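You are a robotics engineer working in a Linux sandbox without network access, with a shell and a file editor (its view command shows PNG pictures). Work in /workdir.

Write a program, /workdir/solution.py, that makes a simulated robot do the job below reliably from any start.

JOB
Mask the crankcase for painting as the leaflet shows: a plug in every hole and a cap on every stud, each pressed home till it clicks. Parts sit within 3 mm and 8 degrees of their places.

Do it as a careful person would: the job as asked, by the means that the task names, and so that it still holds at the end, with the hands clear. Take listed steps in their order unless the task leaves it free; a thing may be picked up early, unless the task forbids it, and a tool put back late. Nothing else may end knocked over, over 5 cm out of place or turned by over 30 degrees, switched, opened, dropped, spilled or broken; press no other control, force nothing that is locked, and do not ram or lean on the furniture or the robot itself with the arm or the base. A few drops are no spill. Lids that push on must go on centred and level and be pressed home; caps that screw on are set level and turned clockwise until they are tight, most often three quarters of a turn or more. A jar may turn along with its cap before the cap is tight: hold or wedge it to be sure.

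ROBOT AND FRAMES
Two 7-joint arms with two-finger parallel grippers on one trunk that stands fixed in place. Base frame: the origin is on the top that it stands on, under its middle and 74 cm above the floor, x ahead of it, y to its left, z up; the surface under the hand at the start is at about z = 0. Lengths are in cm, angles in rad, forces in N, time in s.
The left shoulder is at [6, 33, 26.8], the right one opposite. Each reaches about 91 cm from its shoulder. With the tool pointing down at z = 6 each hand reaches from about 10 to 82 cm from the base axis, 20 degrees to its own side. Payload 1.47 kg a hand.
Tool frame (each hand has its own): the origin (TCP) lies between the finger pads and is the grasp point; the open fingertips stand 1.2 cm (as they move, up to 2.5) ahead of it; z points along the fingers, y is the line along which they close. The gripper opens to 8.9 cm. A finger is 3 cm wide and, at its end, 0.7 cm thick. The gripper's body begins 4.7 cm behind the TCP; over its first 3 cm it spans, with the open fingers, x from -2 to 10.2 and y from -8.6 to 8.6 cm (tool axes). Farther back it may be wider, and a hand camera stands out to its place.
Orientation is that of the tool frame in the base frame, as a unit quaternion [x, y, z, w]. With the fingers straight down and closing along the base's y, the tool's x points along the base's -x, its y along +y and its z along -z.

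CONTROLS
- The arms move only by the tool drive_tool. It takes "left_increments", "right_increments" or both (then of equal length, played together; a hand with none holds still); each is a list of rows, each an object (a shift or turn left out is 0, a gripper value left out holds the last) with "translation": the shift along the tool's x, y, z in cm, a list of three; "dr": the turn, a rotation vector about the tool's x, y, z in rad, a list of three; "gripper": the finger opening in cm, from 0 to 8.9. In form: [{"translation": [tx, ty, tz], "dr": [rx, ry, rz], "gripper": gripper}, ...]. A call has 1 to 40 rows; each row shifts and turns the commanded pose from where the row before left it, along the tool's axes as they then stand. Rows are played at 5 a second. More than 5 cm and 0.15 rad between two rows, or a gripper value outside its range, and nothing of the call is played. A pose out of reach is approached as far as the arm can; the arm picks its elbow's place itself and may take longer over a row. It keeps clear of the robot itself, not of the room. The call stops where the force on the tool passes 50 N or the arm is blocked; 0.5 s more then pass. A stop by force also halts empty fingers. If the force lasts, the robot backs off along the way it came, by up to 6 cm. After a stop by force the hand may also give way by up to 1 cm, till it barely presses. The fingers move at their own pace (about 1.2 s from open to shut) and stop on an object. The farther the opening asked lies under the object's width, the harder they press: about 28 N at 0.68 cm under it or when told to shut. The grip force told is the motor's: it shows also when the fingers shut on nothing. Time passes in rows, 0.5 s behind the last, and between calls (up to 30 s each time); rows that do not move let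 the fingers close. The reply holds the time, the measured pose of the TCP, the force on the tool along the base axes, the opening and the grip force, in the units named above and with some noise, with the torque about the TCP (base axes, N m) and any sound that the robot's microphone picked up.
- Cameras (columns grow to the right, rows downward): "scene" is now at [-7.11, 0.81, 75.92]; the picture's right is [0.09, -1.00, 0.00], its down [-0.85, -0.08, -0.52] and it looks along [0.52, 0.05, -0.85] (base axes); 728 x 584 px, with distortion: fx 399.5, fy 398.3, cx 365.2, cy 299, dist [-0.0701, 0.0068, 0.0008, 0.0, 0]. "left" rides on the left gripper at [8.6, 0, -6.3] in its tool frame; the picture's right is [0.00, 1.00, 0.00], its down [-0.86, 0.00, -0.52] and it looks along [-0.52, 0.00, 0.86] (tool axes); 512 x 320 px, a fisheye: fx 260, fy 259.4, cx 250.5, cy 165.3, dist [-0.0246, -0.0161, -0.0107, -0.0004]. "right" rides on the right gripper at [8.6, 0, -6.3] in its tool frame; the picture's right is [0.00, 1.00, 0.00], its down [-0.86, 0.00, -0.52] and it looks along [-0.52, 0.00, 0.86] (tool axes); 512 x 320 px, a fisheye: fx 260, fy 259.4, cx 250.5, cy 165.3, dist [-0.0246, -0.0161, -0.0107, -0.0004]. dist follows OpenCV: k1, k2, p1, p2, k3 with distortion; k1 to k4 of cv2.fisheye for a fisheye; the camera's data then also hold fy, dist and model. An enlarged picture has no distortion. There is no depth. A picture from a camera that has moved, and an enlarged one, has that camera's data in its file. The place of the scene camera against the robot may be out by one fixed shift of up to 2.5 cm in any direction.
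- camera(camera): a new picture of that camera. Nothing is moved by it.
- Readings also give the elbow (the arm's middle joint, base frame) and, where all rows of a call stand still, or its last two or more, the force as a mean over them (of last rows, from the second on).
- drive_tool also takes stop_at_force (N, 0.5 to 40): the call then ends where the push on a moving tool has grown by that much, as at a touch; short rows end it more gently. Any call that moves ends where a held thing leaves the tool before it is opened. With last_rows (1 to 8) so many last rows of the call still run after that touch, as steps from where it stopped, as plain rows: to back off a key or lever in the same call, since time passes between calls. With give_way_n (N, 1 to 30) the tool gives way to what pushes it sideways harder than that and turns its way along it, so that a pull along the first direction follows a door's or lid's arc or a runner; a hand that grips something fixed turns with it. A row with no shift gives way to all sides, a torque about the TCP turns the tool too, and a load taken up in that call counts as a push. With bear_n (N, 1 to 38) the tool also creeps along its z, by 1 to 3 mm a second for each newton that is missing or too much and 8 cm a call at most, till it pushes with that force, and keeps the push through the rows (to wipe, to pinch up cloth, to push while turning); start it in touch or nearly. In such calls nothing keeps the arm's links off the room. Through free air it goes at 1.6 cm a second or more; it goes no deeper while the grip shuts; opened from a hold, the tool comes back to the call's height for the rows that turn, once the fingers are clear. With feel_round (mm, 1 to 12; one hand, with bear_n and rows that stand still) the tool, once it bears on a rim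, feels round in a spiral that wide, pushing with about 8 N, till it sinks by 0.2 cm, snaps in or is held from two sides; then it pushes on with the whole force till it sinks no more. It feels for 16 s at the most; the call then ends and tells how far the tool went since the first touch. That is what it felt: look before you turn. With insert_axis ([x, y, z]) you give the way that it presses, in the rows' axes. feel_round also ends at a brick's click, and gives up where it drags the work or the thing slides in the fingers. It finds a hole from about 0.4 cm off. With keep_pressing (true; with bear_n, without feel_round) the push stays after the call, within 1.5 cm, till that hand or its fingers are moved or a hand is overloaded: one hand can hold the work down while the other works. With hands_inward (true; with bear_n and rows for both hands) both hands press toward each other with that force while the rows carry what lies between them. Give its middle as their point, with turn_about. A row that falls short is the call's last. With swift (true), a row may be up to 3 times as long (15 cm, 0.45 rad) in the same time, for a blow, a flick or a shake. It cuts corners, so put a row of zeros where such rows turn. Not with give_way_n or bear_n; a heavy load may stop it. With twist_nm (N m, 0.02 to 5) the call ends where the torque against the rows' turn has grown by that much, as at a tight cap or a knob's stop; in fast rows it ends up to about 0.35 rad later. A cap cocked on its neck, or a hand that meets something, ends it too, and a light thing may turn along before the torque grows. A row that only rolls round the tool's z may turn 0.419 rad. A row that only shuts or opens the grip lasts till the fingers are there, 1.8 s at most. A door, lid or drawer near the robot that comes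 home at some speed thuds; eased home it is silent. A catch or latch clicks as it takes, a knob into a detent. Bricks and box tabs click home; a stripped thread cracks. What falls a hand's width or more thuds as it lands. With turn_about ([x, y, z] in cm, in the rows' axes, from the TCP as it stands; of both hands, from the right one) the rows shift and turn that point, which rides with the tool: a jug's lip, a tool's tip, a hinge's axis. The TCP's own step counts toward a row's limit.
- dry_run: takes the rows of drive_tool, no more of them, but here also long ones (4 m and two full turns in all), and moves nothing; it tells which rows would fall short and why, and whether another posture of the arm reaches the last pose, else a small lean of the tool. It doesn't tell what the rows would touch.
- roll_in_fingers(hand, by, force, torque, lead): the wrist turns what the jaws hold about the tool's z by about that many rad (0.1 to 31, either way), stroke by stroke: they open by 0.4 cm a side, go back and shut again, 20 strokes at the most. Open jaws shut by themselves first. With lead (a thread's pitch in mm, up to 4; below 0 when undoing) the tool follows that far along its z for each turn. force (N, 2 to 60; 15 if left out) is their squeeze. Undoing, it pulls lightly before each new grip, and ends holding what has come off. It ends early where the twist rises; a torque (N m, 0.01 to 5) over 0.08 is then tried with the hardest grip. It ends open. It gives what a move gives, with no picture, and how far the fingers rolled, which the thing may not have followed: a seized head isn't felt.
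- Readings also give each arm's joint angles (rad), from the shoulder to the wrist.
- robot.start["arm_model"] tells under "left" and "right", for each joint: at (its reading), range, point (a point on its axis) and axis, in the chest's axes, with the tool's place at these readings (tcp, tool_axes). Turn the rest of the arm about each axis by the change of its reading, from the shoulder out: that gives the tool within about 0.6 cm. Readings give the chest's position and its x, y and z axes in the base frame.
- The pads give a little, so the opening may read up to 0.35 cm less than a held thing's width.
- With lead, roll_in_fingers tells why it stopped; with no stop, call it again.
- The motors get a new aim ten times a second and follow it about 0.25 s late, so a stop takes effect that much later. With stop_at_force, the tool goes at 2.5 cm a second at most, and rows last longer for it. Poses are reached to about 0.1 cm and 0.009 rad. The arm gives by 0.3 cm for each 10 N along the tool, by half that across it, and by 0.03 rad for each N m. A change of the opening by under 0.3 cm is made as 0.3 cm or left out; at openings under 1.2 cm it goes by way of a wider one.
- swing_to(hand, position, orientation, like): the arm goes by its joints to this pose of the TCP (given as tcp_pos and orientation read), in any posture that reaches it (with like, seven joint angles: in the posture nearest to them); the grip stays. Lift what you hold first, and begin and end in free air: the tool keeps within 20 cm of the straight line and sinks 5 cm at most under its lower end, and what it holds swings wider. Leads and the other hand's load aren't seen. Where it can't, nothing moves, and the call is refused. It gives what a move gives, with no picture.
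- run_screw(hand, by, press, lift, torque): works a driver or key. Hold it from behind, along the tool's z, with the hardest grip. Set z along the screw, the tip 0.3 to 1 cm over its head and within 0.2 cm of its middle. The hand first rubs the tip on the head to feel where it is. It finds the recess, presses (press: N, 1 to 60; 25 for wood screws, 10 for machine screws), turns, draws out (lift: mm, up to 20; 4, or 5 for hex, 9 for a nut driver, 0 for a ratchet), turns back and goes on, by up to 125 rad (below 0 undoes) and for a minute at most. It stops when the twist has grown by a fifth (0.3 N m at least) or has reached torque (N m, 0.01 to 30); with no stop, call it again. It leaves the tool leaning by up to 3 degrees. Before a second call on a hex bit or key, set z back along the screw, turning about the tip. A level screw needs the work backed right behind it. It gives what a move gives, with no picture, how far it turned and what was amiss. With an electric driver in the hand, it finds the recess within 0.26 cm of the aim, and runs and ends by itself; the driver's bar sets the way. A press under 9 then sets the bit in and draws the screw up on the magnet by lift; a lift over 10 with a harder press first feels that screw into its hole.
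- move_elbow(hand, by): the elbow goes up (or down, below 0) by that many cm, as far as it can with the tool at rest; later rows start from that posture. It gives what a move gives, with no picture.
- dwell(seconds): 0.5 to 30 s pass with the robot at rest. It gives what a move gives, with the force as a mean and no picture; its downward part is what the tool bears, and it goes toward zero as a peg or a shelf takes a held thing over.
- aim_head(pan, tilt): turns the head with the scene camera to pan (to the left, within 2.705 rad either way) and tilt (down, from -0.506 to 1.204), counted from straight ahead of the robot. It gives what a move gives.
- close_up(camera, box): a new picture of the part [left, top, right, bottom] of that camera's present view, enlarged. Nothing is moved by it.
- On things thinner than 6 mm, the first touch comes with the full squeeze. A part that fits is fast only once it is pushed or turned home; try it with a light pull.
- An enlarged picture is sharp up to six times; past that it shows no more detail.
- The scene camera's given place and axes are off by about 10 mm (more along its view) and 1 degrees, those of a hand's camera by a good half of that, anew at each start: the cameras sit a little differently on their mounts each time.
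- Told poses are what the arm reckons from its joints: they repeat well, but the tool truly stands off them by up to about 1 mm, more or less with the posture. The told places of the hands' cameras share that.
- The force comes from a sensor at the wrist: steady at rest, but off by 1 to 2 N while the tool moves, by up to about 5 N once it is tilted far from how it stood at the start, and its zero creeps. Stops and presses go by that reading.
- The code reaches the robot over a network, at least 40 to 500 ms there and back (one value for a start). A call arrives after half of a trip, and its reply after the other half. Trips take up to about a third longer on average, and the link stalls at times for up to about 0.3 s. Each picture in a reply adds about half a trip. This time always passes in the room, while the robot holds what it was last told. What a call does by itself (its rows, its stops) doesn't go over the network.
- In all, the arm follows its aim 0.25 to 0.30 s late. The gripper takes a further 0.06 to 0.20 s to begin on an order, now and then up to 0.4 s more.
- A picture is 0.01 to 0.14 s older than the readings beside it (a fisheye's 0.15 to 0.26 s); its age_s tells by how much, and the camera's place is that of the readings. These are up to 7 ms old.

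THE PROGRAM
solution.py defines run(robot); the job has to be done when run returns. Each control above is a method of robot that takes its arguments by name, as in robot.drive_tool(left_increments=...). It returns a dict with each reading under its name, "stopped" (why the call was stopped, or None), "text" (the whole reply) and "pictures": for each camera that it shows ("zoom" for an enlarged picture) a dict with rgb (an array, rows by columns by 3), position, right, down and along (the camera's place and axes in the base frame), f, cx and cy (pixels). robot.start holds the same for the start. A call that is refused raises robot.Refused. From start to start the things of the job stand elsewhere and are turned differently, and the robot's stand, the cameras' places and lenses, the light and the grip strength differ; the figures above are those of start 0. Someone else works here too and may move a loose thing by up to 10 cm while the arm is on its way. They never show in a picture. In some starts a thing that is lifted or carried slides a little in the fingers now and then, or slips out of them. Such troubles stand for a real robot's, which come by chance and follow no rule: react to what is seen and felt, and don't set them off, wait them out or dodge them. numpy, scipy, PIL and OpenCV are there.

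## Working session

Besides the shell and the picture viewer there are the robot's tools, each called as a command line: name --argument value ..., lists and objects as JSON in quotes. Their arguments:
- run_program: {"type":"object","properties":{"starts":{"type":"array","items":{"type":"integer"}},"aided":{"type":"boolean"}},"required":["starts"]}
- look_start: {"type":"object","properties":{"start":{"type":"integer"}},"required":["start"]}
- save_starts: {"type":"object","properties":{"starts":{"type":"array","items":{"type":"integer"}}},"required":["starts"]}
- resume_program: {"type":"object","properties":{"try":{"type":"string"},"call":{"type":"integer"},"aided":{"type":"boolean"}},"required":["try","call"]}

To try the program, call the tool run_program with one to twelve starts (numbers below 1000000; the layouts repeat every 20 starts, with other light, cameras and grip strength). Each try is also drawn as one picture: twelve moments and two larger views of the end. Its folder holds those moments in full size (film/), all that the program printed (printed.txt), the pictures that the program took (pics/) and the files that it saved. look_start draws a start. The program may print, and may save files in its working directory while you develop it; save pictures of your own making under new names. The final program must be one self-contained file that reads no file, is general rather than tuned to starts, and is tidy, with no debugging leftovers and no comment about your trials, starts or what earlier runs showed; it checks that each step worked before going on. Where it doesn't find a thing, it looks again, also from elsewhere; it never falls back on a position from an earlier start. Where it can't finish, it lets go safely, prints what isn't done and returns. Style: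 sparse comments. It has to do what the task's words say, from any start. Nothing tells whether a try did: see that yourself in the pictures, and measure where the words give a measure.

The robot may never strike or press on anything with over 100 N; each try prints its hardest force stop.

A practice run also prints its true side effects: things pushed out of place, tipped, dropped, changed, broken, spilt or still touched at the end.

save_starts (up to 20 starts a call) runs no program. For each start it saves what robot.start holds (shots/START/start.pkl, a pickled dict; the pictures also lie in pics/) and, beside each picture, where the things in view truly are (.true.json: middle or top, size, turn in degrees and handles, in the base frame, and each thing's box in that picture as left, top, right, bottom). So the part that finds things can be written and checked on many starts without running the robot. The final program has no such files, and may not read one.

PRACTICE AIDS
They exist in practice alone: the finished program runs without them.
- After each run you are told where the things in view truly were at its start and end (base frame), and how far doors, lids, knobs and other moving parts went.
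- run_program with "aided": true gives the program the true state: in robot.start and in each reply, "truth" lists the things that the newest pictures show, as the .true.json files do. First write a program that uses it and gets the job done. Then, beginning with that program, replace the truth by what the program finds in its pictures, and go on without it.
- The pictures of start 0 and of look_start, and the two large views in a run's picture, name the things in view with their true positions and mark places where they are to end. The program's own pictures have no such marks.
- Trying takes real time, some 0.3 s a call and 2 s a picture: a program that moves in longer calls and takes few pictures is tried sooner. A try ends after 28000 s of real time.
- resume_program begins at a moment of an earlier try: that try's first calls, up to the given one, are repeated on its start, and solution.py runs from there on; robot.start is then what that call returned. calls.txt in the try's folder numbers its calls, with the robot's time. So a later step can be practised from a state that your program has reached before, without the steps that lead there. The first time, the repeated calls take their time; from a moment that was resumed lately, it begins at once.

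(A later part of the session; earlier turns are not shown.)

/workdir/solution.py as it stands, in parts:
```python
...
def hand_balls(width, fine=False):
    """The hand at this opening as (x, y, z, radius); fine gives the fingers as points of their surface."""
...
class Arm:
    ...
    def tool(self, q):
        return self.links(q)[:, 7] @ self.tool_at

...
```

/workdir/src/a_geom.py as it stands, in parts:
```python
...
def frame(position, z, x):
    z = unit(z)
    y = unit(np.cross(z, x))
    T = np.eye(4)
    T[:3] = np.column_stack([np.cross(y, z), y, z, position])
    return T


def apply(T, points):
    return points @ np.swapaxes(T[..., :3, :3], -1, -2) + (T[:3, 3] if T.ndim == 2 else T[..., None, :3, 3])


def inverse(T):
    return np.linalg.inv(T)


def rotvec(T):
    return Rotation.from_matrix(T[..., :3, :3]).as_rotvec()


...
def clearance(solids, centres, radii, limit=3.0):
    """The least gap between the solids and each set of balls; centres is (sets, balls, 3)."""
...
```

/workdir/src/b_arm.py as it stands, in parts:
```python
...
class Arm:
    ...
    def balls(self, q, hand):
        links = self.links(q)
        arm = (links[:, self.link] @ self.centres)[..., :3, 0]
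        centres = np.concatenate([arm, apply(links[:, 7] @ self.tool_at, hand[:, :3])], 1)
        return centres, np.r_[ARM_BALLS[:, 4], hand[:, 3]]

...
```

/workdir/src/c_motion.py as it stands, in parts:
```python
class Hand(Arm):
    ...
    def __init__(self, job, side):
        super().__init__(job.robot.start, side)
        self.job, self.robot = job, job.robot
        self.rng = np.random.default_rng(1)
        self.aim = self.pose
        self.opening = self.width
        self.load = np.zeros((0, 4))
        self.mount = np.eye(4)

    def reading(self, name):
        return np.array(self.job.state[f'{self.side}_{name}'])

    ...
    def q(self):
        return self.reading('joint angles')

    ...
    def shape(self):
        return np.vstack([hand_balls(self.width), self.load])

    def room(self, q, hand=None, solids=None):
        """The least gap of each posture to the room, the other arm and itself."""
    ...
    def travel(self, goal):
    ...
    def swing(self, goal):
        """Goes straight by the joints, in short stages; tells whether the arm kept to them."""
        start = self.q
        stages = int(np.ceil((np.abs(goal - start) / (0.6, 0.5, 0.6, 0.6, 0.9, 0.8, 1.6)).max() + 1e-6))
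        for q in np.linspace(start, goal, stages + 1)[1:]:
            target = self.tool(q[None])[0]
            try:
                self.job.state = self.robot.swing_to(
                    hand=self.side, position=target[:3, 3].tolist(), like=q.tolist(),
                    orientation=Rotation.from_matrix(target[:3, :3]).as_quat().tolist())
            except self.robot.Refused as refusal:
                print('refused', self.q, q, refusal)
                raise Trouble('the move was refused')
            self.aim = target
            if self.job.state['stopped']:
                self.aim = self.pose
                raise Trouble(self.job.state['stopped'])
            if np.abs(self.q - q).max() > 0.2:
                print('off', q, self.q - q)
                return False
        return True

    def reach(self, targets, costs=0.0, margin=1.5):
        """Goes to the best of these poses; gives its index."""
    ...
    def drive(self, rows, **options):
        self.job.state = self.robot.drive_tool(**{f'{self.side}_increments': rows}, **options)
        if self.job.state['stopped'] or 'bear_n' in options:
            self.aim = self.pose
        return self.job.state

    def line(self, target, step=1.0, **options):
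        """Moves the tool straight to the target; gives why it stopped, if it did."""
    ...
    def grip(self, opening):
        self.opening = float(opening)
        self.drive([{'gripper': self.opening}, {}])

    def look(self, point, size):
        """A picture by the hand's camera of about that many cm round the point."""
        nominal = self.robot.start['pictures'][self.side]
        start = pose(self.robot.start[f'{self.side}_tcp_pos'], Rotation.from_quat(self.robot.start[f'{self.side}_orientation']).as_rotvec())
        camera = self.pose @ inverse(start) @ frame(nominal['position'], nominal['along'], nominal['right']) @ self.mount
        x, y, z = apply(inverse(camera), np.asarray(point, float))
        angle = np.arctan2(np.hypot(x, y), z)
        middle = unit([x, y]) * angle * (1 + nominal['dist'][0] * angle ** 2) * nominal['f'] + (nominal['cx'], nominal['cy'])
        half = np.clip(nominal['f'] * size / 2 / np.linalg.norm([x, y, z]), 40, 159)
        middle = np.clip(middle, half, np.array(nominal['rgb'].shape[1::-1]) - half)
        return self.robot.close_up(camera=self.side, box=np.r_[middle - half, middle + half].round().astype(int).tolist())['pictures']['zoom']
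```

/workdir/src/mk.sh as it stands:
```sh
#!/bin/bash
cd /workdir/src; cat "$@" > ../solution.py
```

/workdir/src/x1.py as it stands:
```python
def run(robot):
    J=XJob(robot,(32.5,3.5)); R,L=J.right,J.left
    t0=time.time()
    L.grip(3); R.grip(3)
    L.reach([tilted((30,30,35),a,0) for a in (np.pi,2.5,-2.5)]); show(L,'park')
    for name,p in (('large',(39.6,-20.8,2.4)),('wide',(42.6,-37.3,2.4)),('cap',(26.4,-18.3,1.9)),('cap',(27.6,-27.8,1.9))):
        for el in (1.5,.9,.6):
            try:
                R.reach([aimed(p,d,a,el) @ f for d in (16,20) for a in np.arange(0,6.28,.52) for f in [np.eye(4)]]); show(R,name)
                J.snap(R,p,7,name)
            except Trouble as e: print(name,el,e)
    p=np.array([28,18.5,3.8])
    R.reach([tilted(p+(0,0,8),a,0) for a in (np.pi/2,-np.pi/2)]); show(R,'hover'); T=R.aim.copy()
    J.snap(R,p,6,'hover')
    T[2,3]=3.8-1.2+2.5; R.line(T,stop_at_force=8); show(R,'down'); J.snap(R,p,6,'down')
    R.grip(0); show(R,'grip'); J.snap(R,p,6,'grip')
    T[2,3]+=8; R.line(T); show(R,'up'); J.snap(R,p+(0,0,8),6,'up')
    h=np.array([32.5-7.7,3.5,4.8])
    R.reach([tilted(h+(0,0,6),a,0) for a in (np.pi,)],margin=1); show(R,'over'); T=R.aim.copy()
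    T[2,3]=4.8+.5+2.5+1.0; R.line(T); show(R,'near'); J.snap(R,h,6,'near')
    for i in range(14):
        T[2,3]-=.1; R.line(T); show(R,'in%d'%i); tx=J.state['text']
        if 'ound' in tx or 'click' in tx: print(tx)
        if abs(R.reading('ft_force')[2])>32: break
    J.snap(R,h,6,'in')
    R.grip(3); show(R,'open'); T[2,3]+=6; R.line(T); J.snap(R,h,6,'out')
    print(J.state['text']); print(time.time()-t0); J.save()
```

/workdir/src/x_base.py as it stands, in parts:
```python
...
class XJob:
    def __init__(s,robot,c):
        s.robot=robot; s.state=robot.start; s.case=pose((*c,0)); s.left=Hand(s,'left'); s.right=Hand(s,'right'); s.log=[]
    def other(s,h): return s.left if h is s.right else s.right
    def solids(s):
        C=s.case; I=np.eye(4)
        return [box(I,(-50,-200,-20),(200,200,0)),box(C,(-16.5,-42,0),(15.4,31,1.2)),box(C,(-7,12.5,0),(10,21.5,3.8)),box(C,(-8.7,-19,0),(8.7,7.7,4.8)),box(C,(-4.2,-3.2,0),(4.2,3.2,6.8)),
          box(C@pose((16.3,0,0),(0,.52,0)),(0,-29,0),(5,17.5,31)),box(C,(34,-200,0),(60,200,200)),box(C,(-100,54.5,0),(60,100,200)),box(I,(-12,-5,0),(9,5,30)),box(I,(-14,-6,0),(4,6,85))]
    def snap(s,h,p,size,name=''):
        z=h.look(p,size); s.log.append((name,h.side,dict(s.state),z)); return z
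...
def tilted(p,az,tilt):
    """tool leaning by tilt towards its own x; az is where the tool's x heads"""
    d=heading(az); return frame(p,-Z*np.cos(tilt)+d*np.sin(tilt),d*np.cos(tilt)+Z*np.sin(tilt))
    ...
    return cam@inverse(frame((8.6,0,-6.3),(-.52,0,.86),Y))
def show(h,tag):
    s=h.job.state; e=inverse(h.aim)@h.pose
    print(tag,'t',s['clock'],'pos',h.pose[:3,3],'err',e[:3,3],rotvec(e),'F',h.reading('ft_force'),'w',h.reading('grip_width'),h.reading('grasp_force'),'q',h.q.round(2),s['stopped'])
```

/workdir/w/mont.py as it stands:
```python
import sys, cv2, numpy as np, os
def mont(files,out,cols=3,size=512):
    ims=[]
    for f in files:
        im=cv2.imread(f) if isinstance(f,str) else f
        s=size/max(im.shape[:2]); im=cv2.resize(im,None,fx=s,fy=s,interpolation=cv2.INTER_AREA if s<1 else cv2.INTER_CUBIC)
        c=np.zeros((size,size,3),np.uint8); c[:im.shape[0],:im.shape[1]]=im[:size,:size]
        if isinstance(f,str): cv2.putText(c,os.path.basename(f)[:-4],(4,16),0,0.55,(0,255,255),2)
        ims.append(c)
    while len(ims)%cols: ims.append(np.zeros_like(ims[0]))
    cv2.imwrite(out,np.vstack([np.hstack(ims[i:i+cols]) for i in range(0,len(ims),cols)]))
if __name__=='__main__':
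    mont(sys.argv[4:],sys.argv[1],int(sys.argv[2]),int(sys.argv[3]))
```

```bash
cd /workdir/src; cat ../runs/005_start1/pics/042_zoom.json; echo; sed -i 's/for f in \[np.eye(4)\]/for f in (np.eye(4),CM@pose(turn=(0,0,np.pi))@inverse(CM))/; s/^def run(robot):/CM=frame((8.6,0,-6.3),(-.52,0,.86),Y)\ndef run(robot):/' x1.py; ./mk.sh a_geom.py b_arm.py c_motion.py x_base.py x1.py; cd ..; python3 - <<'E'
from solution import *
class Rb: pass
for n in range(0,20):
  r=Rb(); r.start=pickle.load(open(f'shots/{n}/start.pkl','rb'))
  J=XJob(r,pickle.load(open('w/room.pkl','rb'))[n][0])
  for h in (J.left,J.right):
    c,ra=h.balls(h.q[None],h.shape()); l=np.r_[h.link,np.full(len(ra)-len(h.link),7)]
    g=np.array([clearance([s],c[:,l>1],ra[l>1])[0] for s in J.solids()])
    if h.room(h.q[None])<2.5: print(n,h.side,h.room(h.q[None]),g.argmin(),g.min())
E
```

```text
{"position": [32.4, -2.64, 22.74], "right": [-0.7083, 0.7059, 0.0006], "down": [0.6927, 0.695, 0.1928], "along": [0.1357, 0.137, -0.9813], "f": 589.9, "cx": 257.2, "cy": 256.6, "age_s": 0.202}
1 left [0.431] 7 0.43088014368375394
4 left [-0.999] 7 -0.9990422731878938
5 left [0.33] 7 0.33032444541423
6 left [-1.098] 7 -1.098370739969046
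8 left [0.88] 7 0.8804594303099291
9 left [-0.427] 7 -0.42650476750011723
10 left [-0.216] 7 -0.2158064656803349
11 left [0.306] 7 0.3055554146266486
13 left [1.02] 7 1.0201074872569889
15 left [1.426] 7 1.425753435111086
18 left [1.562] 7 1.5618539640407532
18 right [2.456] 6 2.456482596748522
19 left [0.079] 7 0.07866224499512509
```

run_program --starts '[15]'

```text
start 15: the program crashed; ended at 41 s after 33 calls; force stops 0; side effects: none; picture: runs/008_start15/film.png
truly, at the start (base frame, cm): small plug middle [28.0, 22.5, 2.6], turned -90.0 degrees; small plug middle [28.0, 18.5, 2.6], turned -90.0 degrees; small plug middle [38.3, 33.9, 1.9], turned -105.0 degrees; small plug middle [45.3, 9.2, 1.9], turned -68.0 degrees; small plug middle [39.4, 26.7, 1.9], turned -123.0 degrees; small plug middle [45.7, 4.9, 1.9], turned -16.0 degrees; small plug middle [52.3, 21.6, 0.7], turned -29.0 degrees; small plug middle [38.5, 14.8, 1.9], turned 33.0 degrees; medium plug middle [47.1, 32.0, 2.6], turned 13.0 degrees; medium plug middle [33.1, 32.6, 2.6], turned -36.0 degrees; large plug middle [39.6, -20.8, 2.6], turned -111.0 degrees; large plug middle [30.6, -35.8, 2.6], turned 34.0 degrees; wide plug middle [42.6, -37.3, 2.6], turned -177.0 degrees; stud cap middle [26.4, -18.3, 1.9], turned -121.0 degrees; stud cap middle [27.6, -27.8, 1.9], turned -121.0 degrees; stud cap middle [44.9, -11.9, 1.9], turned -106.0 degrees
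truly, at the end (base frame, cm): small plug middle [28.0, 22.5, 2.6], turned -90.0 degrees; small plug middle [28.0, 18.5, 2.6], turned -90.0 degrees; small plug middle [38.3, 33.9, 1.9], turned -105.0 degrees; small plug middle [45.3, 9.2, 1.9], turned -68.0 degrees; small plug middle [39.4, 26.7, 1.9], turned -123.0 degrees; small plug middle [45.7, 4.9, 1.9], turned -16.0 degrees; small plug middle [52.3, 21.6, 0.7], turned -29.0 degrees; small plug middle [38.5, 14.8, 1.9], turned 33.0 degrees; medium plug middle [47.1, 32.0, 2.6], turned 13.0 degrees; medium plug middle [33.1, 32.6, 2.6], turned -36.0 degrees; large plug middle [39.6, -20.8, 2.6], turned -111.0 degrees; large plug middle [30.6, -35.8, 2.6], turned 34.0 degrees; wide plug middle [42.6, -37.3, 2.6], turned -177.0 degrees; stud cap middle [26.4, -18.3, 1.9], turned -121.0 degrees; stud cap middle [27.6, -27.8, 1.9], turned -121.0 degrees; stud cap middle [44.9, -11.9, 1.9], turned -106.0 degrees
.   ] F [-0.1 -0.1  0.2] w 2.96 0.1 q [ 0.28 -0.04 -0.26  2.41  0.48  1.05 -2.33] None
large t 11.7 pos [ 38.11 -18.02  12.92] err [ 0.048 -0.014 -0.02 ] [-0.    -0.001 -0.001] F [-0.1  0.   0.1] w 2.96 0.2 q [ 0.27 -0.24  0.22  2.6  -0.11  0.78 -1.49] None
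large t 13.4 pos [ 36.77 -15.46  11.47] err [-0.003  0.002  0.056] [ 0.001  0.    -0.007] F [ 0.  -0.2 -0.2] w 2.96 0.1 q [ 0.45 -0.12  0.28  2.54 -0.5   0.89 -0.98] None
wide t 16.8 pos [ 40.84 -40.2   12.82] err [-0.021  0.023 -0.007] [-0.001  0.001  0.002] F [ 0.  -0.1  0.1] w 2.96 0.0 q [-0.16 -0.25 -0.26  2.66  0.61  0.75 -1.9 ] None
wide t 18.7 pos [ 41.13 -34.54  12.91] err [ 0.023 -0.006 -0.007] [-0.004 -0.004 -0.003] F [ 0.  -0.1 -0.2] w 2.96 0.1 q [-0.2  -0.29  0.22  2.67 -0.08  0.7  -2.  ] None
wide t 21.1 pos [ 42.66 -34.57   9.29] err [-0.047 -0.028 -0.01 ] [ 0.002  0.002 -0.001] F [ 0.  -0.2 -0.2] w 2.96 0.0 q [-0.1  -0.04  0.26  2.53 -0.57  0.82 -0.96] None
cap t 23.9 pos [ 29.3  -20.06  12.33] err [-0.016  0.06  -0.015] [ 0.001 -0.001  0.004] F [0. 0. 0.] w 2.96 0.1 q [ 0.46 -0.28 -0.22  2.65  0.31  1.12 -2.5 ] None
cap t 28.2 pos [ 28.   -15.65  12.39] err [-0.006 -0.028  0.017] [-0.002  0.002 -0.001] F [ 0.2 -0.1 -0.1] w 2.96 0.1 q [ 0.45 -0.42  0.25  2.74  0.07  0.93 -0.39] None
cap t 29.8 pos [ 29.57 -13.11  11.02] err [ 0.01  -0.025 -0.005] [-0.004 -0.     0.001] F [0.  0.1 0.2] w 2.96 0.1 q [ 0.51 -0.02  0.26  2.41 -0.11  1.17 -0.18] None
cap t 34.9 pos [ 27.79 -22.98  11.72] err [-0.026 -0.034  0.01 ] [ 0.    -0.002 -0.001] F [-0.1  0.1  0.1] w 2.96 0.0 q [ 0.52 -0.25  0.28  2.67 -0.37  1.2   2.59] None
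cap t 39.5 pos [ 30.72 -27.86  12.4 ] err [ 0.018 -0.007  0.004] [ 0.001 -0.003  0.   ] F [-0.1  0.2 -0.1] w 2.96 0.0 q [ 0.4  -0.53 -0.23  2.81 -0.1   0.97  0.3 ] None
cap t 41.0 pos [ 30.34 -27.86   8.75] err [-0.021  0.001  0.022] [-0.003 -0.002 -0.002] F [0. 0. 0.] w 2.96 0.2 q [ 0.38 -0.15 -0.23  2.63  0.04  1.09  0.15] None
Traceback (most recent call last):
  File "solution.py", line 389, in run
    R.reach([tilted(p+(0,0,8),a,0) for a in (np.pi/2,-np.pi/2)]); show(R,'hover'); T=R.aim.copy()
    ~~~~~~~^^^^^^^^^^^^^^^^^^^^^^^^^^^^^^^^^^^^^^^^^^^^^^^^^^^^^
  File "solution.py", line 317, in reach
    raise Trouble('out of reach')
<run_path>.Trouble: out of reach
```

```bash
cd /workdir; head -3 runs/008_start15/printed.txt; python3 w/mont.py w/m.png 4 400 runs/008_start15/pics/*zoom.png
```

```text
park t 6.4 pos [30.04 30.04 35.02] err [-0.056  0.008 -0.02 ] [ 0.001 -0.002 -0.001] F [-0.3  0.2  0. ] w 2.96 0.0 q [ 0.56 -0.84 -0.25  2.34 -0.19  1.63 -2.12] None
large t 9.6 pos [ 41.16 -23.78  12.77] err [-0.018 -0.018  0.051] [ 0.002 -0.     0.   ] F [-0.1 -0.1  0.2] w 2.96 0.1 q [ 0.28 -0.04 -0.26  2.41  0.48  1.05 -2.33] None
large t 11.7 pos [ 38.11 -18.02  12.92] err [ 0.048 -0.014 -0.02 ] [-0.    -0.001 -0.001] F [-0.1  0.   0.1] w 2.96 0.2 q [ 0.27 -0.24  0.22  2.6  -0.11  0.78 -1.49] None
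```

View /workdir/w/m.png

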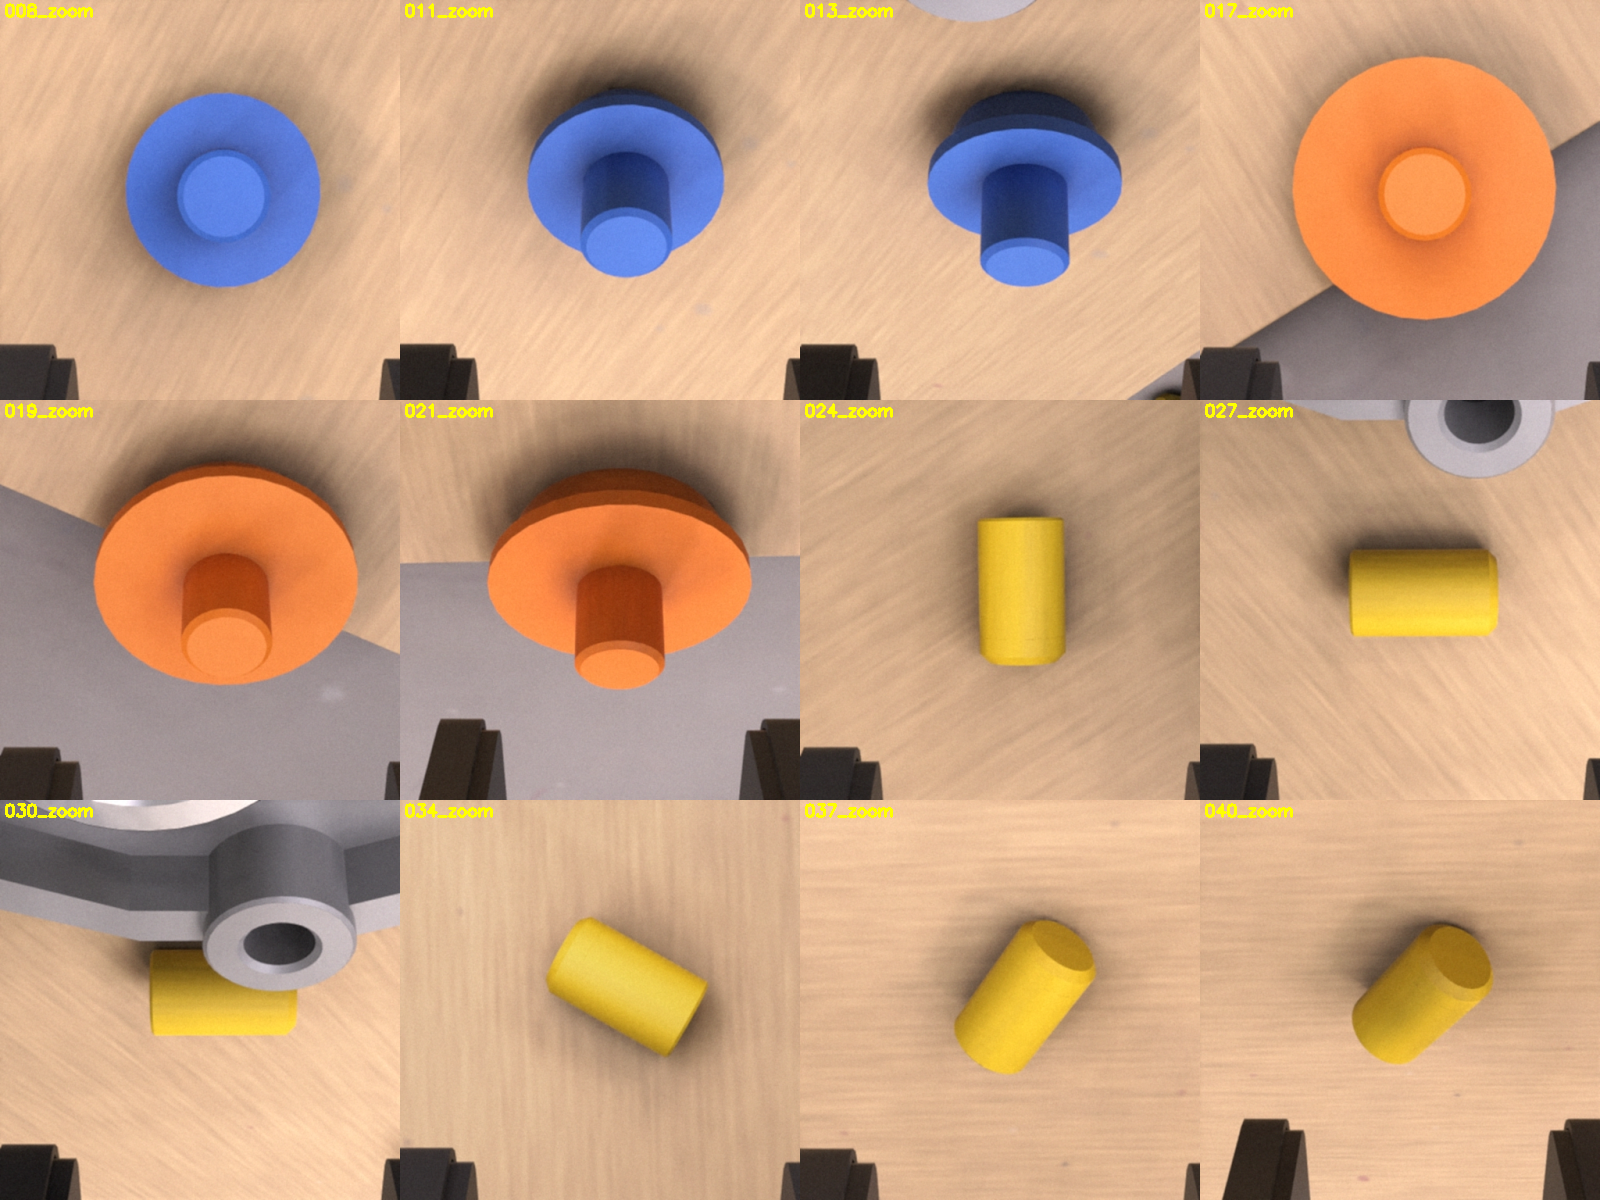

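```bash
cd /workdir; python3 - <<'E'
from solution import *
class Rb: pass
r=Rb(); r.start=pickle.load(open(f'shots/9/start.pkl','rb'))
J=XJob(r,(32.5,-6.5)); L=J.left
for q in ([0,-.9,0,2,0,1.9,0],[0,-.9,0.1,2,0,1.9,0],[0,-.9,-.1,2,0,1.9,0],[-.15,-.9,0.15,2,0,1.9,0],[-.2,-1,0.2,2,0,2,0],[-.2,-1,0.2,2,0,2,1.57],[-.2,-1,0.2,2,0,2,-1.57],[-.1,-1,0.15,2,0,2,0]):
    q=np.array([q],float); c,ra=L.balls(q,hand_balls(3)); print(q,L.tool(q)[0,:3,3],L.tool(q)[0,:3,2],(c[0,:,1]+ra)[2:].max(),(c[0,:,1]-ra)[19:].min(),c[0,:,0].min())
E
```

```text
[[ 0.  -0.9  0.   2.   0.   1.9  0. ]] [24.318 33.017 48.197] [ 0.141 -0.    -0.99 ] 45.402330447318604 25.848638643484392 -13.691605866674813
[[ 0.  -0.9  0.1  2.   0.   1.9  0. ]] [24.232 30.206 48.087] [ 0.143  0.069 -0.987] 44.844998071355086 22.374513736563955 -13.862040362286777
[[ 0.  -0.9 -0.1  2.   0.   1.9  0. ]] [24.23  35.828 48.087] [ 0.143 -0.069 -0.987] 46.75174126929868 29.01570515226041 -14.123611877894767
[[-0.15 -0.9   0.15  2.    0.    1.9   0.  ]] [24.548 31.565 47.95 ] [ 0.129  0.123 -0.984] 41.62292017502338 21.533073958654054 -13.761857813357793
[[-0.2 -1.   0.2  2.   0.   2.   0. ]] [20.287 30.661 48.269] [ 0.116  0.177 -0.977] 39.91262197026414 19.107614615849773 -15.831784758267371
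[[-0.2  -1.    0.2   2.    0.    2.    1.57]] [20.294 30.66  48.27 ] [ 0.116  0.177 -0.977] 40.64592031236737 19.107614615849773 -15.831784758267371
[[-0.2  -1.    0.2   2.    0.    2.   -1.57]] [20.287 30.668 48.271] [ 0.116  0.177 -0.977] 39.91262197026414 17.78054211136979 -15.831784758267371
[[-0.1  -1.    0.15  2.    0.    2.    0.  ]] [19.974 30.527 48.459] [ 0.134  0.127 -0.983] 42.38559856817223 20.698461655910155 -15.787450787320473
```

```bash
cd /workdir/src; python3 - <<'E'
s=open('x1.py').read()
a=s.index("    L.reach([tilted((30,30,35)"); b=s.index("    p=np.array([28,18.5,3.8])")
s=s[:a]+"    L.travel(np.r_[-.15,-1,0,2,0,2,L.q[6]]); show(L,'park')\n"+s[b:]
open('x1.py','w').write(s)
s=open('x_base.py').read()
s=s.replace("def show(h,tag):","CM=frame((8.6,0,-6.3),(-.52,0,.86),Y)\ndef show(h,tag):").replace("'q',h.q.round(2),s['stopped'])","'q',h.q.round(2),s['stopped'],[l for l in s['text'].split('\\n') if 'ound' in l or 'click' in l or 'heard' in l] or '')")
open('x_base.py','w').write(s)
E
sed -i '/if .ound. in tx/d' x1.py; ./mk.sh a_geom.py b_arm.py c_motion.py x_base.py x1.py
```

```text
(no output)
```

run_program --starts '[15]'

```text
start 15: the program ran to its end; ended at 40 s after 39 calls; force stops 0; side effects: none; picture: runs/009_start15/film.png
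truly, at the start (base frame, cm): small plug middle [28.0, 22.5, 2.6], turned -90.0 degrees; small plug middle [28.0, 18.5, 2.6], turned -90.0 degrees; small plug middle [38.3, 33.9, 1.9], turned -105.0 degrees; small plug middle [45.3, 9.2, 1.9], turned -68.0 degrees; small plug middle [39.4, 26.7, 1.9], turned -123.0 degrees; small plug middle [45.7, 4.9, 1.9], turned -16.0 degrees; small plug middle [52.3, 21.6, 0.7], turned -29.0 degrees; small plug middle [38.5, 14.8, 1.9], turned 33.0 degrees; medium plug middle [47.1, 32.0, 2.6], turned 13.0 degrees; medium plug middle [33.1, 32.6, 2.6], turned -36.0 degrees; large plug middle [39.6, -20.8, 2.6], turned -111.0 degrees; large plug middle [30.6, -35.8, 2.6], turned 34.0 degrees; wide plug middle [42.6, -37.3, 2.6], turned -177.0 degrees; stud cap middle [26.4, -18.3, 1.9], turned -121.0 degrees; stud cap middle [27.6, -27.8, 1.9], turned -121.0 degrees; stud cap middle [44.9, -11.9, 1.9], turned -106.0 degrees
truly, at the end (base frame, cm): small plug middle [28.0, 22.5, 2.6], turned -90.0 degrees; small plug middle [26.9, 6.4, 4.4], turned -141.0 degrees; small plug middle [38.3, 33.9, 1.9], turned -105.0 degrees; small plug middle [45.3, 9.2, 1.9], turned -68.0 degrees; small plug middle [39.4, 26.7, 1.9], turned -123.0 degrees; small plug middle [45.7, 4.9, 1.9], turned -16.0 degrees; small plug middle [52.3, 21.6, 0.7], turned -29.0 degrees; small plug middle [38.5, 14.8, 1.9], turned 33.0 degrees; medium plug middle [47.1, 32.0, 2.6], turned 13.0 degrees; medium plug middle [33.1, 32.6, 2.6], turned -36.0 degrees; large plug middle [39.6, -20.8, 2.6], turned -111.0 degrees; large plug middle [30.6, -35.8, 2.6], turned 34.0 degrees; wide plug middle [42.6, -37.3, 2.6], turned -177.0 degrees; stud cap middle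 [26.4, -18.3, 1.9], turned -121.0 degrees; stud cap middle [27.6, -27.8, 1.9], turned -121.0 degrees; stud cap middle [44.9, -11.9, 1.9], turned -106.0 degrees
r [-0.03 -0.02 -0.63] [ 0.004 -0.002 -0.002] F [ 0.1 -0.1  0.2] w 1.36 27.7 q [ 1.15  0.04 -0.05  2.44  0.    0.66 -2.05] None 
in6 t 31.4 pos [24.83  3.47  8.83] err [-0.03 -0.03 -0.73] [ 0.004 -0.002 -0.002] F [0.  0.1 0.2] w 1.36 28.5 q [ 1.15  0.04 -0.05  2.44  0.    0.66 -2.05] None 
in7 t 32.2 pos [24.83  3.48  8.83] err [-0.03 -0.02 -0.83] [ 0.004 -0.002 -0.002] F [0.  0.  0.3] w 1.36 27.8 q [ 1.15  0.04 -0.05  2.44  0.    0.66 -2.05] None 
in8 t 33.1 pos [24.82  3.48  8.83] err [-0.02 -0.02 -0.93] [ 0.004 -0.002 -0.002] F [ 0.  -0.1  0.1] w 1.36 27.7 q [ 1.15  0.04 -0.05  2.44  0.    0.66 -2.05] None 
in9 t 33.9 pos [24.82  3.48  8.83] err [-0.02 -0.02 -1.03] [ 0.004 -0.002 -0.002] F [ 0.  -0.1  0.1] w 1.36 28.1 q [ 1.15  0.04 -0.05  2.44  0.    0.66 -2.05] None 
in10 t 34.7 pos [24.82  3.48  8.83] err [-0.02 -0.02 -1.13] [ 0.004 -0.002 -0.002] F [0.  0.  0.1] w 1.36 27.9 q [ 1.15  0.04 -0.05  2.44  0.    0.66 -2.05] None 
in11 t 35.6 pos [24.82  3.47  8.83] err [-0.02 -0.03 -1.23] [ 0.004 -0.002 -0.002] F [ 0.2 -0.1  0.1] w 1.36 27.9 q [ 1.15  0.04 -0.05  2.44  0.    0.66 -2.05] None 
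in12 t 36.4 pos [24.83  3.48  8.83] err [-0.03 -0.02 -1.33] [ 0.004 -0.002 -0.002] F [ 0.1 -0.1  0.1] w 1.36 28.3 q [ 1.15  0.04 -0.05  2.44  0.    0.66 -2.05] None 
in13 t 37.2 pos [24.82  3.47  8.83] err [-0.02 -0.03 -1.43] [ 0.004 -0.002 -0.002] F [0.2 0.1 0.1] w 1.36 28.0 q [ 1.15  0.04 -0.05  2.44  0.    0.66 -2.05] None 
open t 38.8 pos [24.83  3.47  8.82] err [-0.03 -0.03 -1.42] [ 0.004 -0.002 -0.002] F [0.1 0.  0.1] w 3.01 0.0 q [ 1.15  0.04 -0.05  2.44  0.    0.66 -2.05] None 
clock: 39.7
left_tcp_pos: [19.64, 35.04, 48.73]
left_orientation: [-0.431, 0.9, -0.023, 0.067]
left_ft_force: [-0.2, 0.0, -0.1]
left_mean force: [-0.01, -0.04, -0.15]
left_ft_torque: [0.0, -0.03, 0.0]
left_grip_width: 2.96
left_grasp_force: 0.1
left_joint angles: [-0.199, -1.0, 0.009, 2.0, 0.019, 2.002, -2.433]
left_elbow: [-15.41, 28.6, 47.01]
right_tcp_pos: [24.83, 3.47, 8.82]
right_orientation: [-0.001, 1.0, -0.002, 0.001]
right_ft_force: [0.0, 0.0, 0.2]
right_mean force: [0.07, 0.01, 0.14]
right_ft_torque: [-0.01, 0.0, 0.0]
right_grip_width: 3.01
right_grasp_force: 0.1
right_joint angles: [1.148, 0.04, -0.054, 2.443, 0.0, 0.66, -2.047]
right_elbow: [8.89, -27.29, 55.89]
right joints allow a turn about the tool's z of: [5.061, -0.873]
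chest position: [-0.03, -0.04, 26.8]
chest axes: [[1.0, 0.0, 0.0], [0.0, 1.0, 0.0], [0.0, 0.0, 1.0]]
head pan, tilt: [0.026, 1.03]
21.605533361434937
```

```bash
cd /workdir/src; sed -i 's/^        self.aim = target$/        self.aim = target.copy()/' c_motion.py; sed -i 's/; print(time.time()-t0); J.save()/; J.save()/; s/print(J.state\[.text.\]);//' x1.py; sed -i 's/^     J.save/    J.save/' x1.py; python3 - <<'E'
s=open('x_base.py').read()
s=s.replace("'err',e[:3,3],rotvec(e),","'err',e[:3,3].round(2),").replace("'q',h.q.round(2),","")
open('x_base.py','w').write(s)
E
./mk.sh a_geom.py b_arm.py c_motion.py x_base.py x1.py; tail -4 x1.py; head -8 ../runs/009_start15/printed.txt
```

```text
        if abs(R.reading('ft_force')[2])>32: break
    J.snap(R,h,6,'in')
    R.grip(3); show(R,'open'); T[2,3]+=6; R.line(T); J.snap(R,h,6,'out')
    J.save()
park t 9.7 pos [19.6  35.03 48.79] err [ 0.002  0.008 -0.065] [ 0.007  0.    -0.004] F [-0.2 -0.1  0. ] w 2.96 0.2 q [-0.2  -1.    0.01  2.    0.02  2.   -2.43] None 
hover t 13.6 pos [27.96 18.54 11.73] err [ 0.04 -0.04  0.07] [ 0.    -0.003  0.003] F [-0.1 -0.1 -0.1] w 2.96 0.1 q [ 1.35  0.43 -0.2   1.82  0.1   0.91 -0.47] None 
down t 17.1 pos [28.02 18.49  5.05] err [-0.01  0.02  0.05] [ 0. -0.  0.] F [0.2 0.  0.2] w 2.96 0.1 q [ 1.32  0.54 -0.17  1.86  0.13  0.76 -0.49] None 
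grip t 18.9 pos [28.02 18.49  5.06] err [-0.01  0.02  0.04] [ 0. -0.  0.] F [0.1 0.1 0.1] w 1.36 27.7 q [ 1.32  0.54 -0.17  1.86  0.13  0.76 -0.49] None 
up t 19.8 pos [28.03 18.49  5.06] err [-0.01  0.03  8.04] [ 0. -0.  0.] F [ 0.1 -0.1  0.1] w 1.36 27.6 q [ 1.32  0.54 -0.17  1.86  0.13  0.76 -0.49] None 
over t 24.2 pos [24.81  3.52 10.77] err [-0.01  0.02  0.03] [ 0.004 -0.002  0.006] F [0.  0.  0.1] w 1.36 28.0 q [ 1.15 -0.   -0.06  2.43 -0.    0.72 -2.04] None 
near t 25.5 pos [24.83  3.49  8.85] err [-0.03 -0.01 -0.05] [ 0.004 -0.002 -0.002] F [0.1 0.  0.1] w 1.36 28.1 q [ 1.15  0.04 -0.05  2.44  0.    0.66 -2.05] None 
in0 t 26.4 pos [24.82  3.47  8.82] err [-0.02 -0.03 -0.12] [ 0.004 -0.002 -0.002] F [0.1 0.  0. ] w 1.36 28.1 q [ 1.15  0.04 -0.05  2.44  0.    0.66 -2.05] None 
```

run_program --starts '[15]'

```text
start 15: the program ran to its end; ended at 42 s after 38 calls; force stops 0; side effects: none; picture: runs/010_start15/film.png
truly, at the start (base frame, cm): small plug middle [28.0, 22.5, 2.6], turned -90.0 degrees; small plug middle [28.0, 18.5, 2.6], turned -90.0 degrees; small plug middle [38.3, 33.9, 1.9], turned -105.0 degrees; small plug middle [45.3, 9.2, 1.9], turned -68.0 degrees; small plug middle [39.4, 26.7, 1.9], turned -123.0 degrees; small plug middle [45.7, 4.9, 1.9], turned -16.0 degrees; small plug middle [52.3, 21.6, 0.7], turned -29.0 degrees; small plug middle [38.5, 14.8, 1.9], turned 33.0 degrees; medium plug middle [47.1, 32.0, 2.6], turned 13.0 degrees; medium plug middle [33.1, 32.6, 2.6], turned -36.0 degrees; large plug middle [39.6, -20.8, 2.6], turned -111.0 degrees; large plug middle [30.6, -35.8, 2.6], turned 34.0 degrees; wide plug middle [42.6, -37.3, 2.6], turned -177.0 degrees; stud cap middle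 [26.4, -18.3, 1.9], turned -121.0 degrees; stud cap middle [27.6, -27.8, 1.9], turned -121.0 degrees; stud cap middle [44.9, -11.9, 1.9], turned -106.0 degrees
truly, at the end (base frame, cm): small plug middle [28.0, 22.5, 2.6], turned -90.0 degrees; small plug middle [24.8, 3.6, 5.3], turned 0.0 degrees; small plug middle [38.3, 33.9, 1.9], turned -105.0 degrees; small plug middle [45.3, 9.2, 1.9], turned -68.0 degrees; small plug middle [39.4, 26.7, 1.9], turned -123.0 degrees; small plug middle [45.7, 4.9, 1.9], turned -16.0 degrees; small plug middle [52.3, 21.6, 0.7], turned -29.0 degrees; small plug middle [38.5, 14.8, 1.9], turned 33.0 degrees; medium plug middle [47.1, 32.0, 2.6], turned 13.0 degrees; medium plug middle [33.1, 32.6, 2.6], turned -36.0 degrees; large plug middle [39.6, -20.8, 2.6], turned -111.0 degrees; large plug middle [30.6, -35.8, 2.6], turned 34.0 degrees; wide plug middle [42.6, -37.3, 2.6], turned -177.0 degrees; stud cap middle [26.4, -18.3, 1.9], turned -121.0 degrees; stud cap middle [27.6, -27.8, 1.9], turned -121.0 degrees; stud cap middle [44.9, -11.9, 1.9], turned -106.0 degrees
park t 9.9 pos [19.6  35.06 48.75] err [-0.02  0.03 -0.02] F [ 0.4 -0.1 -0.4] w 2.96 0.2 None 
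hover t 13.9 pos [27.93 18.51 11.72] err [ 0.01 -0.07  0.08] F [-0.2  0.  -0.1] w 2.96 0.1 None 
down t 17.4 pos [27.99 18.53  5.04] err [ 0.03 -0.01  0.06] F [0.2 0.  0.1] w 2.96 0.1 None 
grip t 19.2 pos [27.99 18.52  5.04] err [ 0.02 -0.01  0.06] F [-0.1 -0.1  0.1] w 1.36 27.7 None 
up t 21.6 pos [28.   18.46 13.09] err [-0.04  0.    0.01] F [ 0.1 -0.2  0. ] w 1.36 28.2 None 
over t 25.2 pos [24.82  3.52 10.78] err [-0.02  0.02  0.02] F [-0.2  0.2  0.1] w 1.36 28.2 None 
near t 26.4 pos [24.83  3.51  8.79] err [-0.03  0.01  0.01] F [0.1 0.  0.1] w 1.36 27.8 None 
in0 t 27.4 pos [24.82  3.49  8.68] err [-0.02 -0.01  0.02] F [0.1 0.  0.1] w 1.36 27.6 None 
in1 t 28.2 pos [24.81  3.49  8.55] err [-0.01 -0.01  0.05] F [0.2 0.  0. ] w 1.36 28.1 None 
in2 t 29.1 pos [24.79  3.49  8.47] err [ 0.01 -0.01  0.03] F [0.1 0.1 0. ] w 1.36 27.9 None 
in3 t 29.9 pos [24.82  3.48  8.35] err [-0.02 -0.02  0.05] F [0.  0.2 0. ] w 1.36 27.9 None 
in4 t 30.8 pos [24.82  3.5   8.24] err [-0.02 -0.    0.06] F [-0.1  0.1  0.3] w 1.36 27.3 None 
in5 t 31.7 pos [24.82  3.52  8.18] err [-0.02  0.02  0.02] F [-0.3  0.5  0.5] w 1.36 27.4 None 
in6 t 32.6 pos [24.81  3.53  8.07] err [-0.01  0.03  0.03] F [-0.4  0.6  0.5] w 1.41 28.2 None 
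in7 t 33.4 pos [24.8   3.55  7.95] err [-0.    0.05  0.05] F [-0.1  0.6  0.2] w 1.41 28.3 None 
in8 t 34.3 pos [24.82  3.54  7.85] err [-0.02  0.04  0.05] F [-0.4  0.7 -0.1] w 1.41 27.2 None 
in9 t 35.1 pos [24.82  3.54  7.85] err [-0.02  0.04 -0.05] F [-0.1  0.7 -0.1] w 1.41 28.4 None 
in10 t 35.9 pos [24.8   3.54  7.72] err [-0.    0.04 -0.02] F [-0.4  1.2  0.4] w 1.41 27.7 None 
in11 t 36.8 pos [24.8   3.53  7.72] err [-0.    0.03 -0.12] F [-0.4  2.5  2. ] w 1.41 28.1 None 
in12 t 37.6 pos [24.81  3.54  7.71] err [-0.01  0.04 -0.21] F [-0.9  0.   5.1] w 1.41 28.1 None 
in13 t 38.4 pos [24.82  3.54  7.71] err [-0.02  0.04 -0.31] F [-1.3  0.8  6.7] w 1.41 28.3 None 
open t 40.4 pos [24.81  3.54  7.72] err [-0.01  0.04 -0.32] F [0.  0.1 0.1] w 2.96 0.1 None
```

```bash
cd /workdir; tail -12 runs/010_start15/calls.txt | cut -c1-200; python3 w/mont.py w/m.png 4 400 runs/010_start15/pics/*zoom.png
```

```text
27 32.6 s drive_tool
28 33.4 s drive_tool
29 34.3 s drive_tool
30 35.1 s drive_tool
31 35.9 s drive_tool
32 36.8 s drive_tool
33 37.6 s drive_tool
34 38.4 s drive_tool
35 38.5 s close_up
36 40.4 s drive_tool
37 42.3 s drive_tool
38 42.4 s close_up
```

View /workdir/w/m.png

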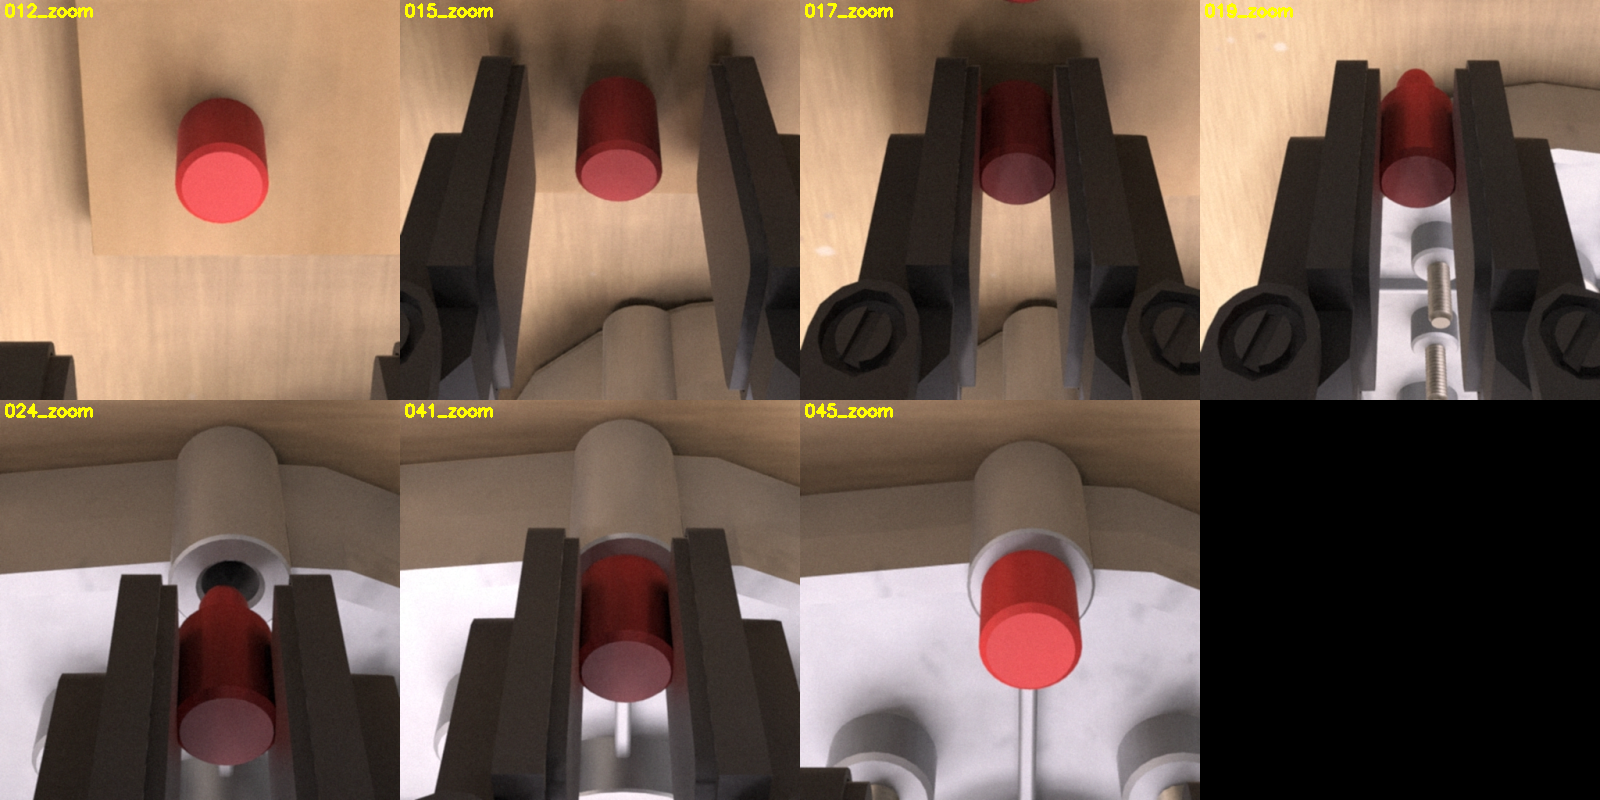

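```bash
cd /workdir/src; python3 - <<'E'
s=open('c_motion.py').read()
a=s.index("        nominal = self.robot.start['pictures']"); b=s.index("        x, y, z = apply(inverse(camera)")
s=s[:a]+"        nominal, camera = self.lens, self.pose @ self.seat @ self.mount\n"+s[b:]
s=s.replace("        self.mount = np.eye(4)\n","""        self.lens = self.robot.camera(camera=side)['pictures'][side]
        self.seat = inverse(self.pose) @ frame(self.lens['position'], self.lens['along'], self.lens['right'])
        self.mount = np.eye(4)
""")
open('c_motion.py','w').write(s)
s=open('x_base.py').read()
s=s.replace("        s.robot=robot; s.state","        if 'arm_model' not in robot.start: print('no model'); robot.start['arm_model']=pickle.load(open('/workdir/shots/15/start.pkl','rb'))['arm_model']\n        s.robot=robot; s.state")
open('x_base.py','w').write(s)
E
cat > x2.py <<'E'
def extra(s): return [l for l in s['text'].split('\n') if not l.startswith(('left_','right_','chest','head','clock','right j'))]
def run(robot):
    J=XJob(robot,(32.5,3.5)); R,L=J.right,J.left
    T=R.pose; T[2,3]-=.31; R.aim=T.copy()
    for i in range(9):
        T[2,3]-=.1; R.line(T); show(R,'in%d'%i); print(extra(J.state),[k for k in J.state if not k.startswith(('left','right'))] if i==0 else '')
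        if abs(R.reading('ft_force')[2])>32: break
    R.grip(3); T[2,3]+=4; R.line(T); R.grip(0); T[2,3]=6.5+2.45+.3; R.line(T); show(R,'over')
    R.drive([{}]*8,bear_n=30); show(R,'bear'); print(extra(J.state))
    T[2,3]+=4; R.line(T); J.snap(R,(24.8,3.5,5),6)
E
./mk.sh a_geom.py b_arm.py c_motion.py x_base.py x2.py
```

```text
(no output)
```

resume_program --try "010_start15" --call 34

```text
start 15: the program ran to its end; ended at 56 s after 18 calls; force stops 0; side effects: none; picture: runs/011_start15/film.png
truly, at the start (base frame, cm): small plug middle [28.0, 22.5, 2.6], turned -90.0 degrees; small plug middle [28.0, 18.5, 2.6], turned -90.0 degrees; small plug middle [38.3, 33.9, 1.9], turned -105.0 degrees; small plug middle [45.3, 9.2, 1.9], turned -68.0 degrees; small plug middle [39.4, 26.7, 1.9], turned -123.0 degrees; small plug middle [45.7, 4.9, 1.9], turned -16.0 degrees; small plug middle [52.3, 21.6, 0.7], turned -29.0 degrees; small plug middle [38.5, 14.8, 1.9], turned 33.0 degrees; medium plug middle [47.1, 32.0, 2.6], turned 13.0 degrees; medium plug middle [33.1, 32.6, 2.6], turned -36.0 degrees; large plug middle [39.6, -20.8, 2.6], turned -111.0 degrees; large plug middle [30.6, -35.8, 2.6], turned 34.0 degrees; wide plug middle [42.6, -37.3, 2.6], turned -177.0 degrees; stud cap middle [26.4, -18.3, 1.9], turned -121.0 degrees; stud cap middle [27.6, -27.8, 1.9], turned -121.0 degrees; stud cap middle [44.9, -11.9, 1.9], turned -106.0 degrees
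truly, at the end (base frame, cm): small plug middle [28.0, 22.5, 2.6], turned -90.0 degrees; small plug middle [24.8, 3.6, 5.2], turned 1.0 degrees; small plug middle [38.3, 33.9, 1.9], turned -105.0 degrees; small plug middle [45.3, 9.2, 1.9], turned -68.0 degrees; small plug middle [39.4, 26.8, 1.9], turned -123.0 degrees; small plug middle [45.7, 4.9, 1.9], turned -16.0 degrees; small plug middle [52.3, 21.6, 0.7], turned -29.0 degrees; small plug middle [38.5, 14.8, 1.9], turned 33.0 degrees; medium plug middle [47.1, 32.0, 2.6], turned 13.0 degrees; medium plug middle [33.1, 32.6, 2.6], turned -36.0 degrees; large plug middle [39.6, -20.8, 2.6], turned -111.0 degrees; large plug middle [30.6, -35.8, 2.6], turned 34.0 degrees; wide plug middle [42.6, -37.3, 2.6], turned -177.0 degrees; stud cap middle [26.4, -18.3, 1.9], turned -121.0 degrees; stud cap middle [27.6, -27.8, 1.9], turned -121.0 degrees; stud cap middle [44.9, -11.9, 1.9], turned -106.0 degrees
in0 t 39.5 pos [24.84  3.58  7.7 ] err [-0.01  0.01 -0.4 ] F [-1.9  0.   8.9] w 1.41 27.9 None 
[] ['stopped', 'text', 'clock', 'chest position', 'chest axes', 'head pan, tilt', 'pictures']
in1 t 40.4 pos [24.85  3.59  7.7 ] err [-0.02  0.02 -0.5 ] F [-2.3 -1.  11.1] w 1.41 28.0 None 
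[] 
in2 t 41.2 pos [24.86  3.61  7.7 ] err [-0.03  0.04 -0.6 ] F [-2.8 -2.  13.5] w 1.41 27.4 None 
[] 
in3 t 42.0 pos [24.83  3.62  7.69] err [-0.    0.05 -0.69] F [-1.8 -2.9 15.3] w 1.41 28.3 None 
[] 
in4 t 42.9 pos [24.84  3.64  7.69] err [-0.01  0.07 -0.79] F [-4.  -4.2 18. ] w 1.41 27.6 None 
[] 
in5 t 43.7 pos [24.83  3.65  7.68] err [-0.    0.08 -0.88] F [-2.9 -5.1 19.9] w 1.41 27.7 None 
[] 
in6 t 44.5 pos [24.82  3.62  7.6 ] err [ 0.01  0.05 -0.9 ] F [-4.6 -5.6 20.5] w 1.41 28.3 None ['heard: snap']
['heard: snap'] 
in7 t 45.4 pos [24.82  3.62  7.6 ] err [ 0.01  0.05 -1.  ] F [-5.  -6.5 23.2] w 1.41 27.9 None 
[] 
in8 t 46.2 pos [24.83  3.63  7.58] err [-0.    0.06 -1.08] F [-5.6 -7.5 25.1] w 1.41 28.1 None 
[] 
over t 52.3 pos [24.79  3.52  9.23] err [ 0.04 -0.05  0.02] F [0.2 0.3 0.1] w 0.0 23.7 None 
bear t 54.5 pos [24.81  3.61  8.85] err [0. 0. 0.] F [ -7.8 -13.   32.5] w 0.0 21.7 None 
[]
```

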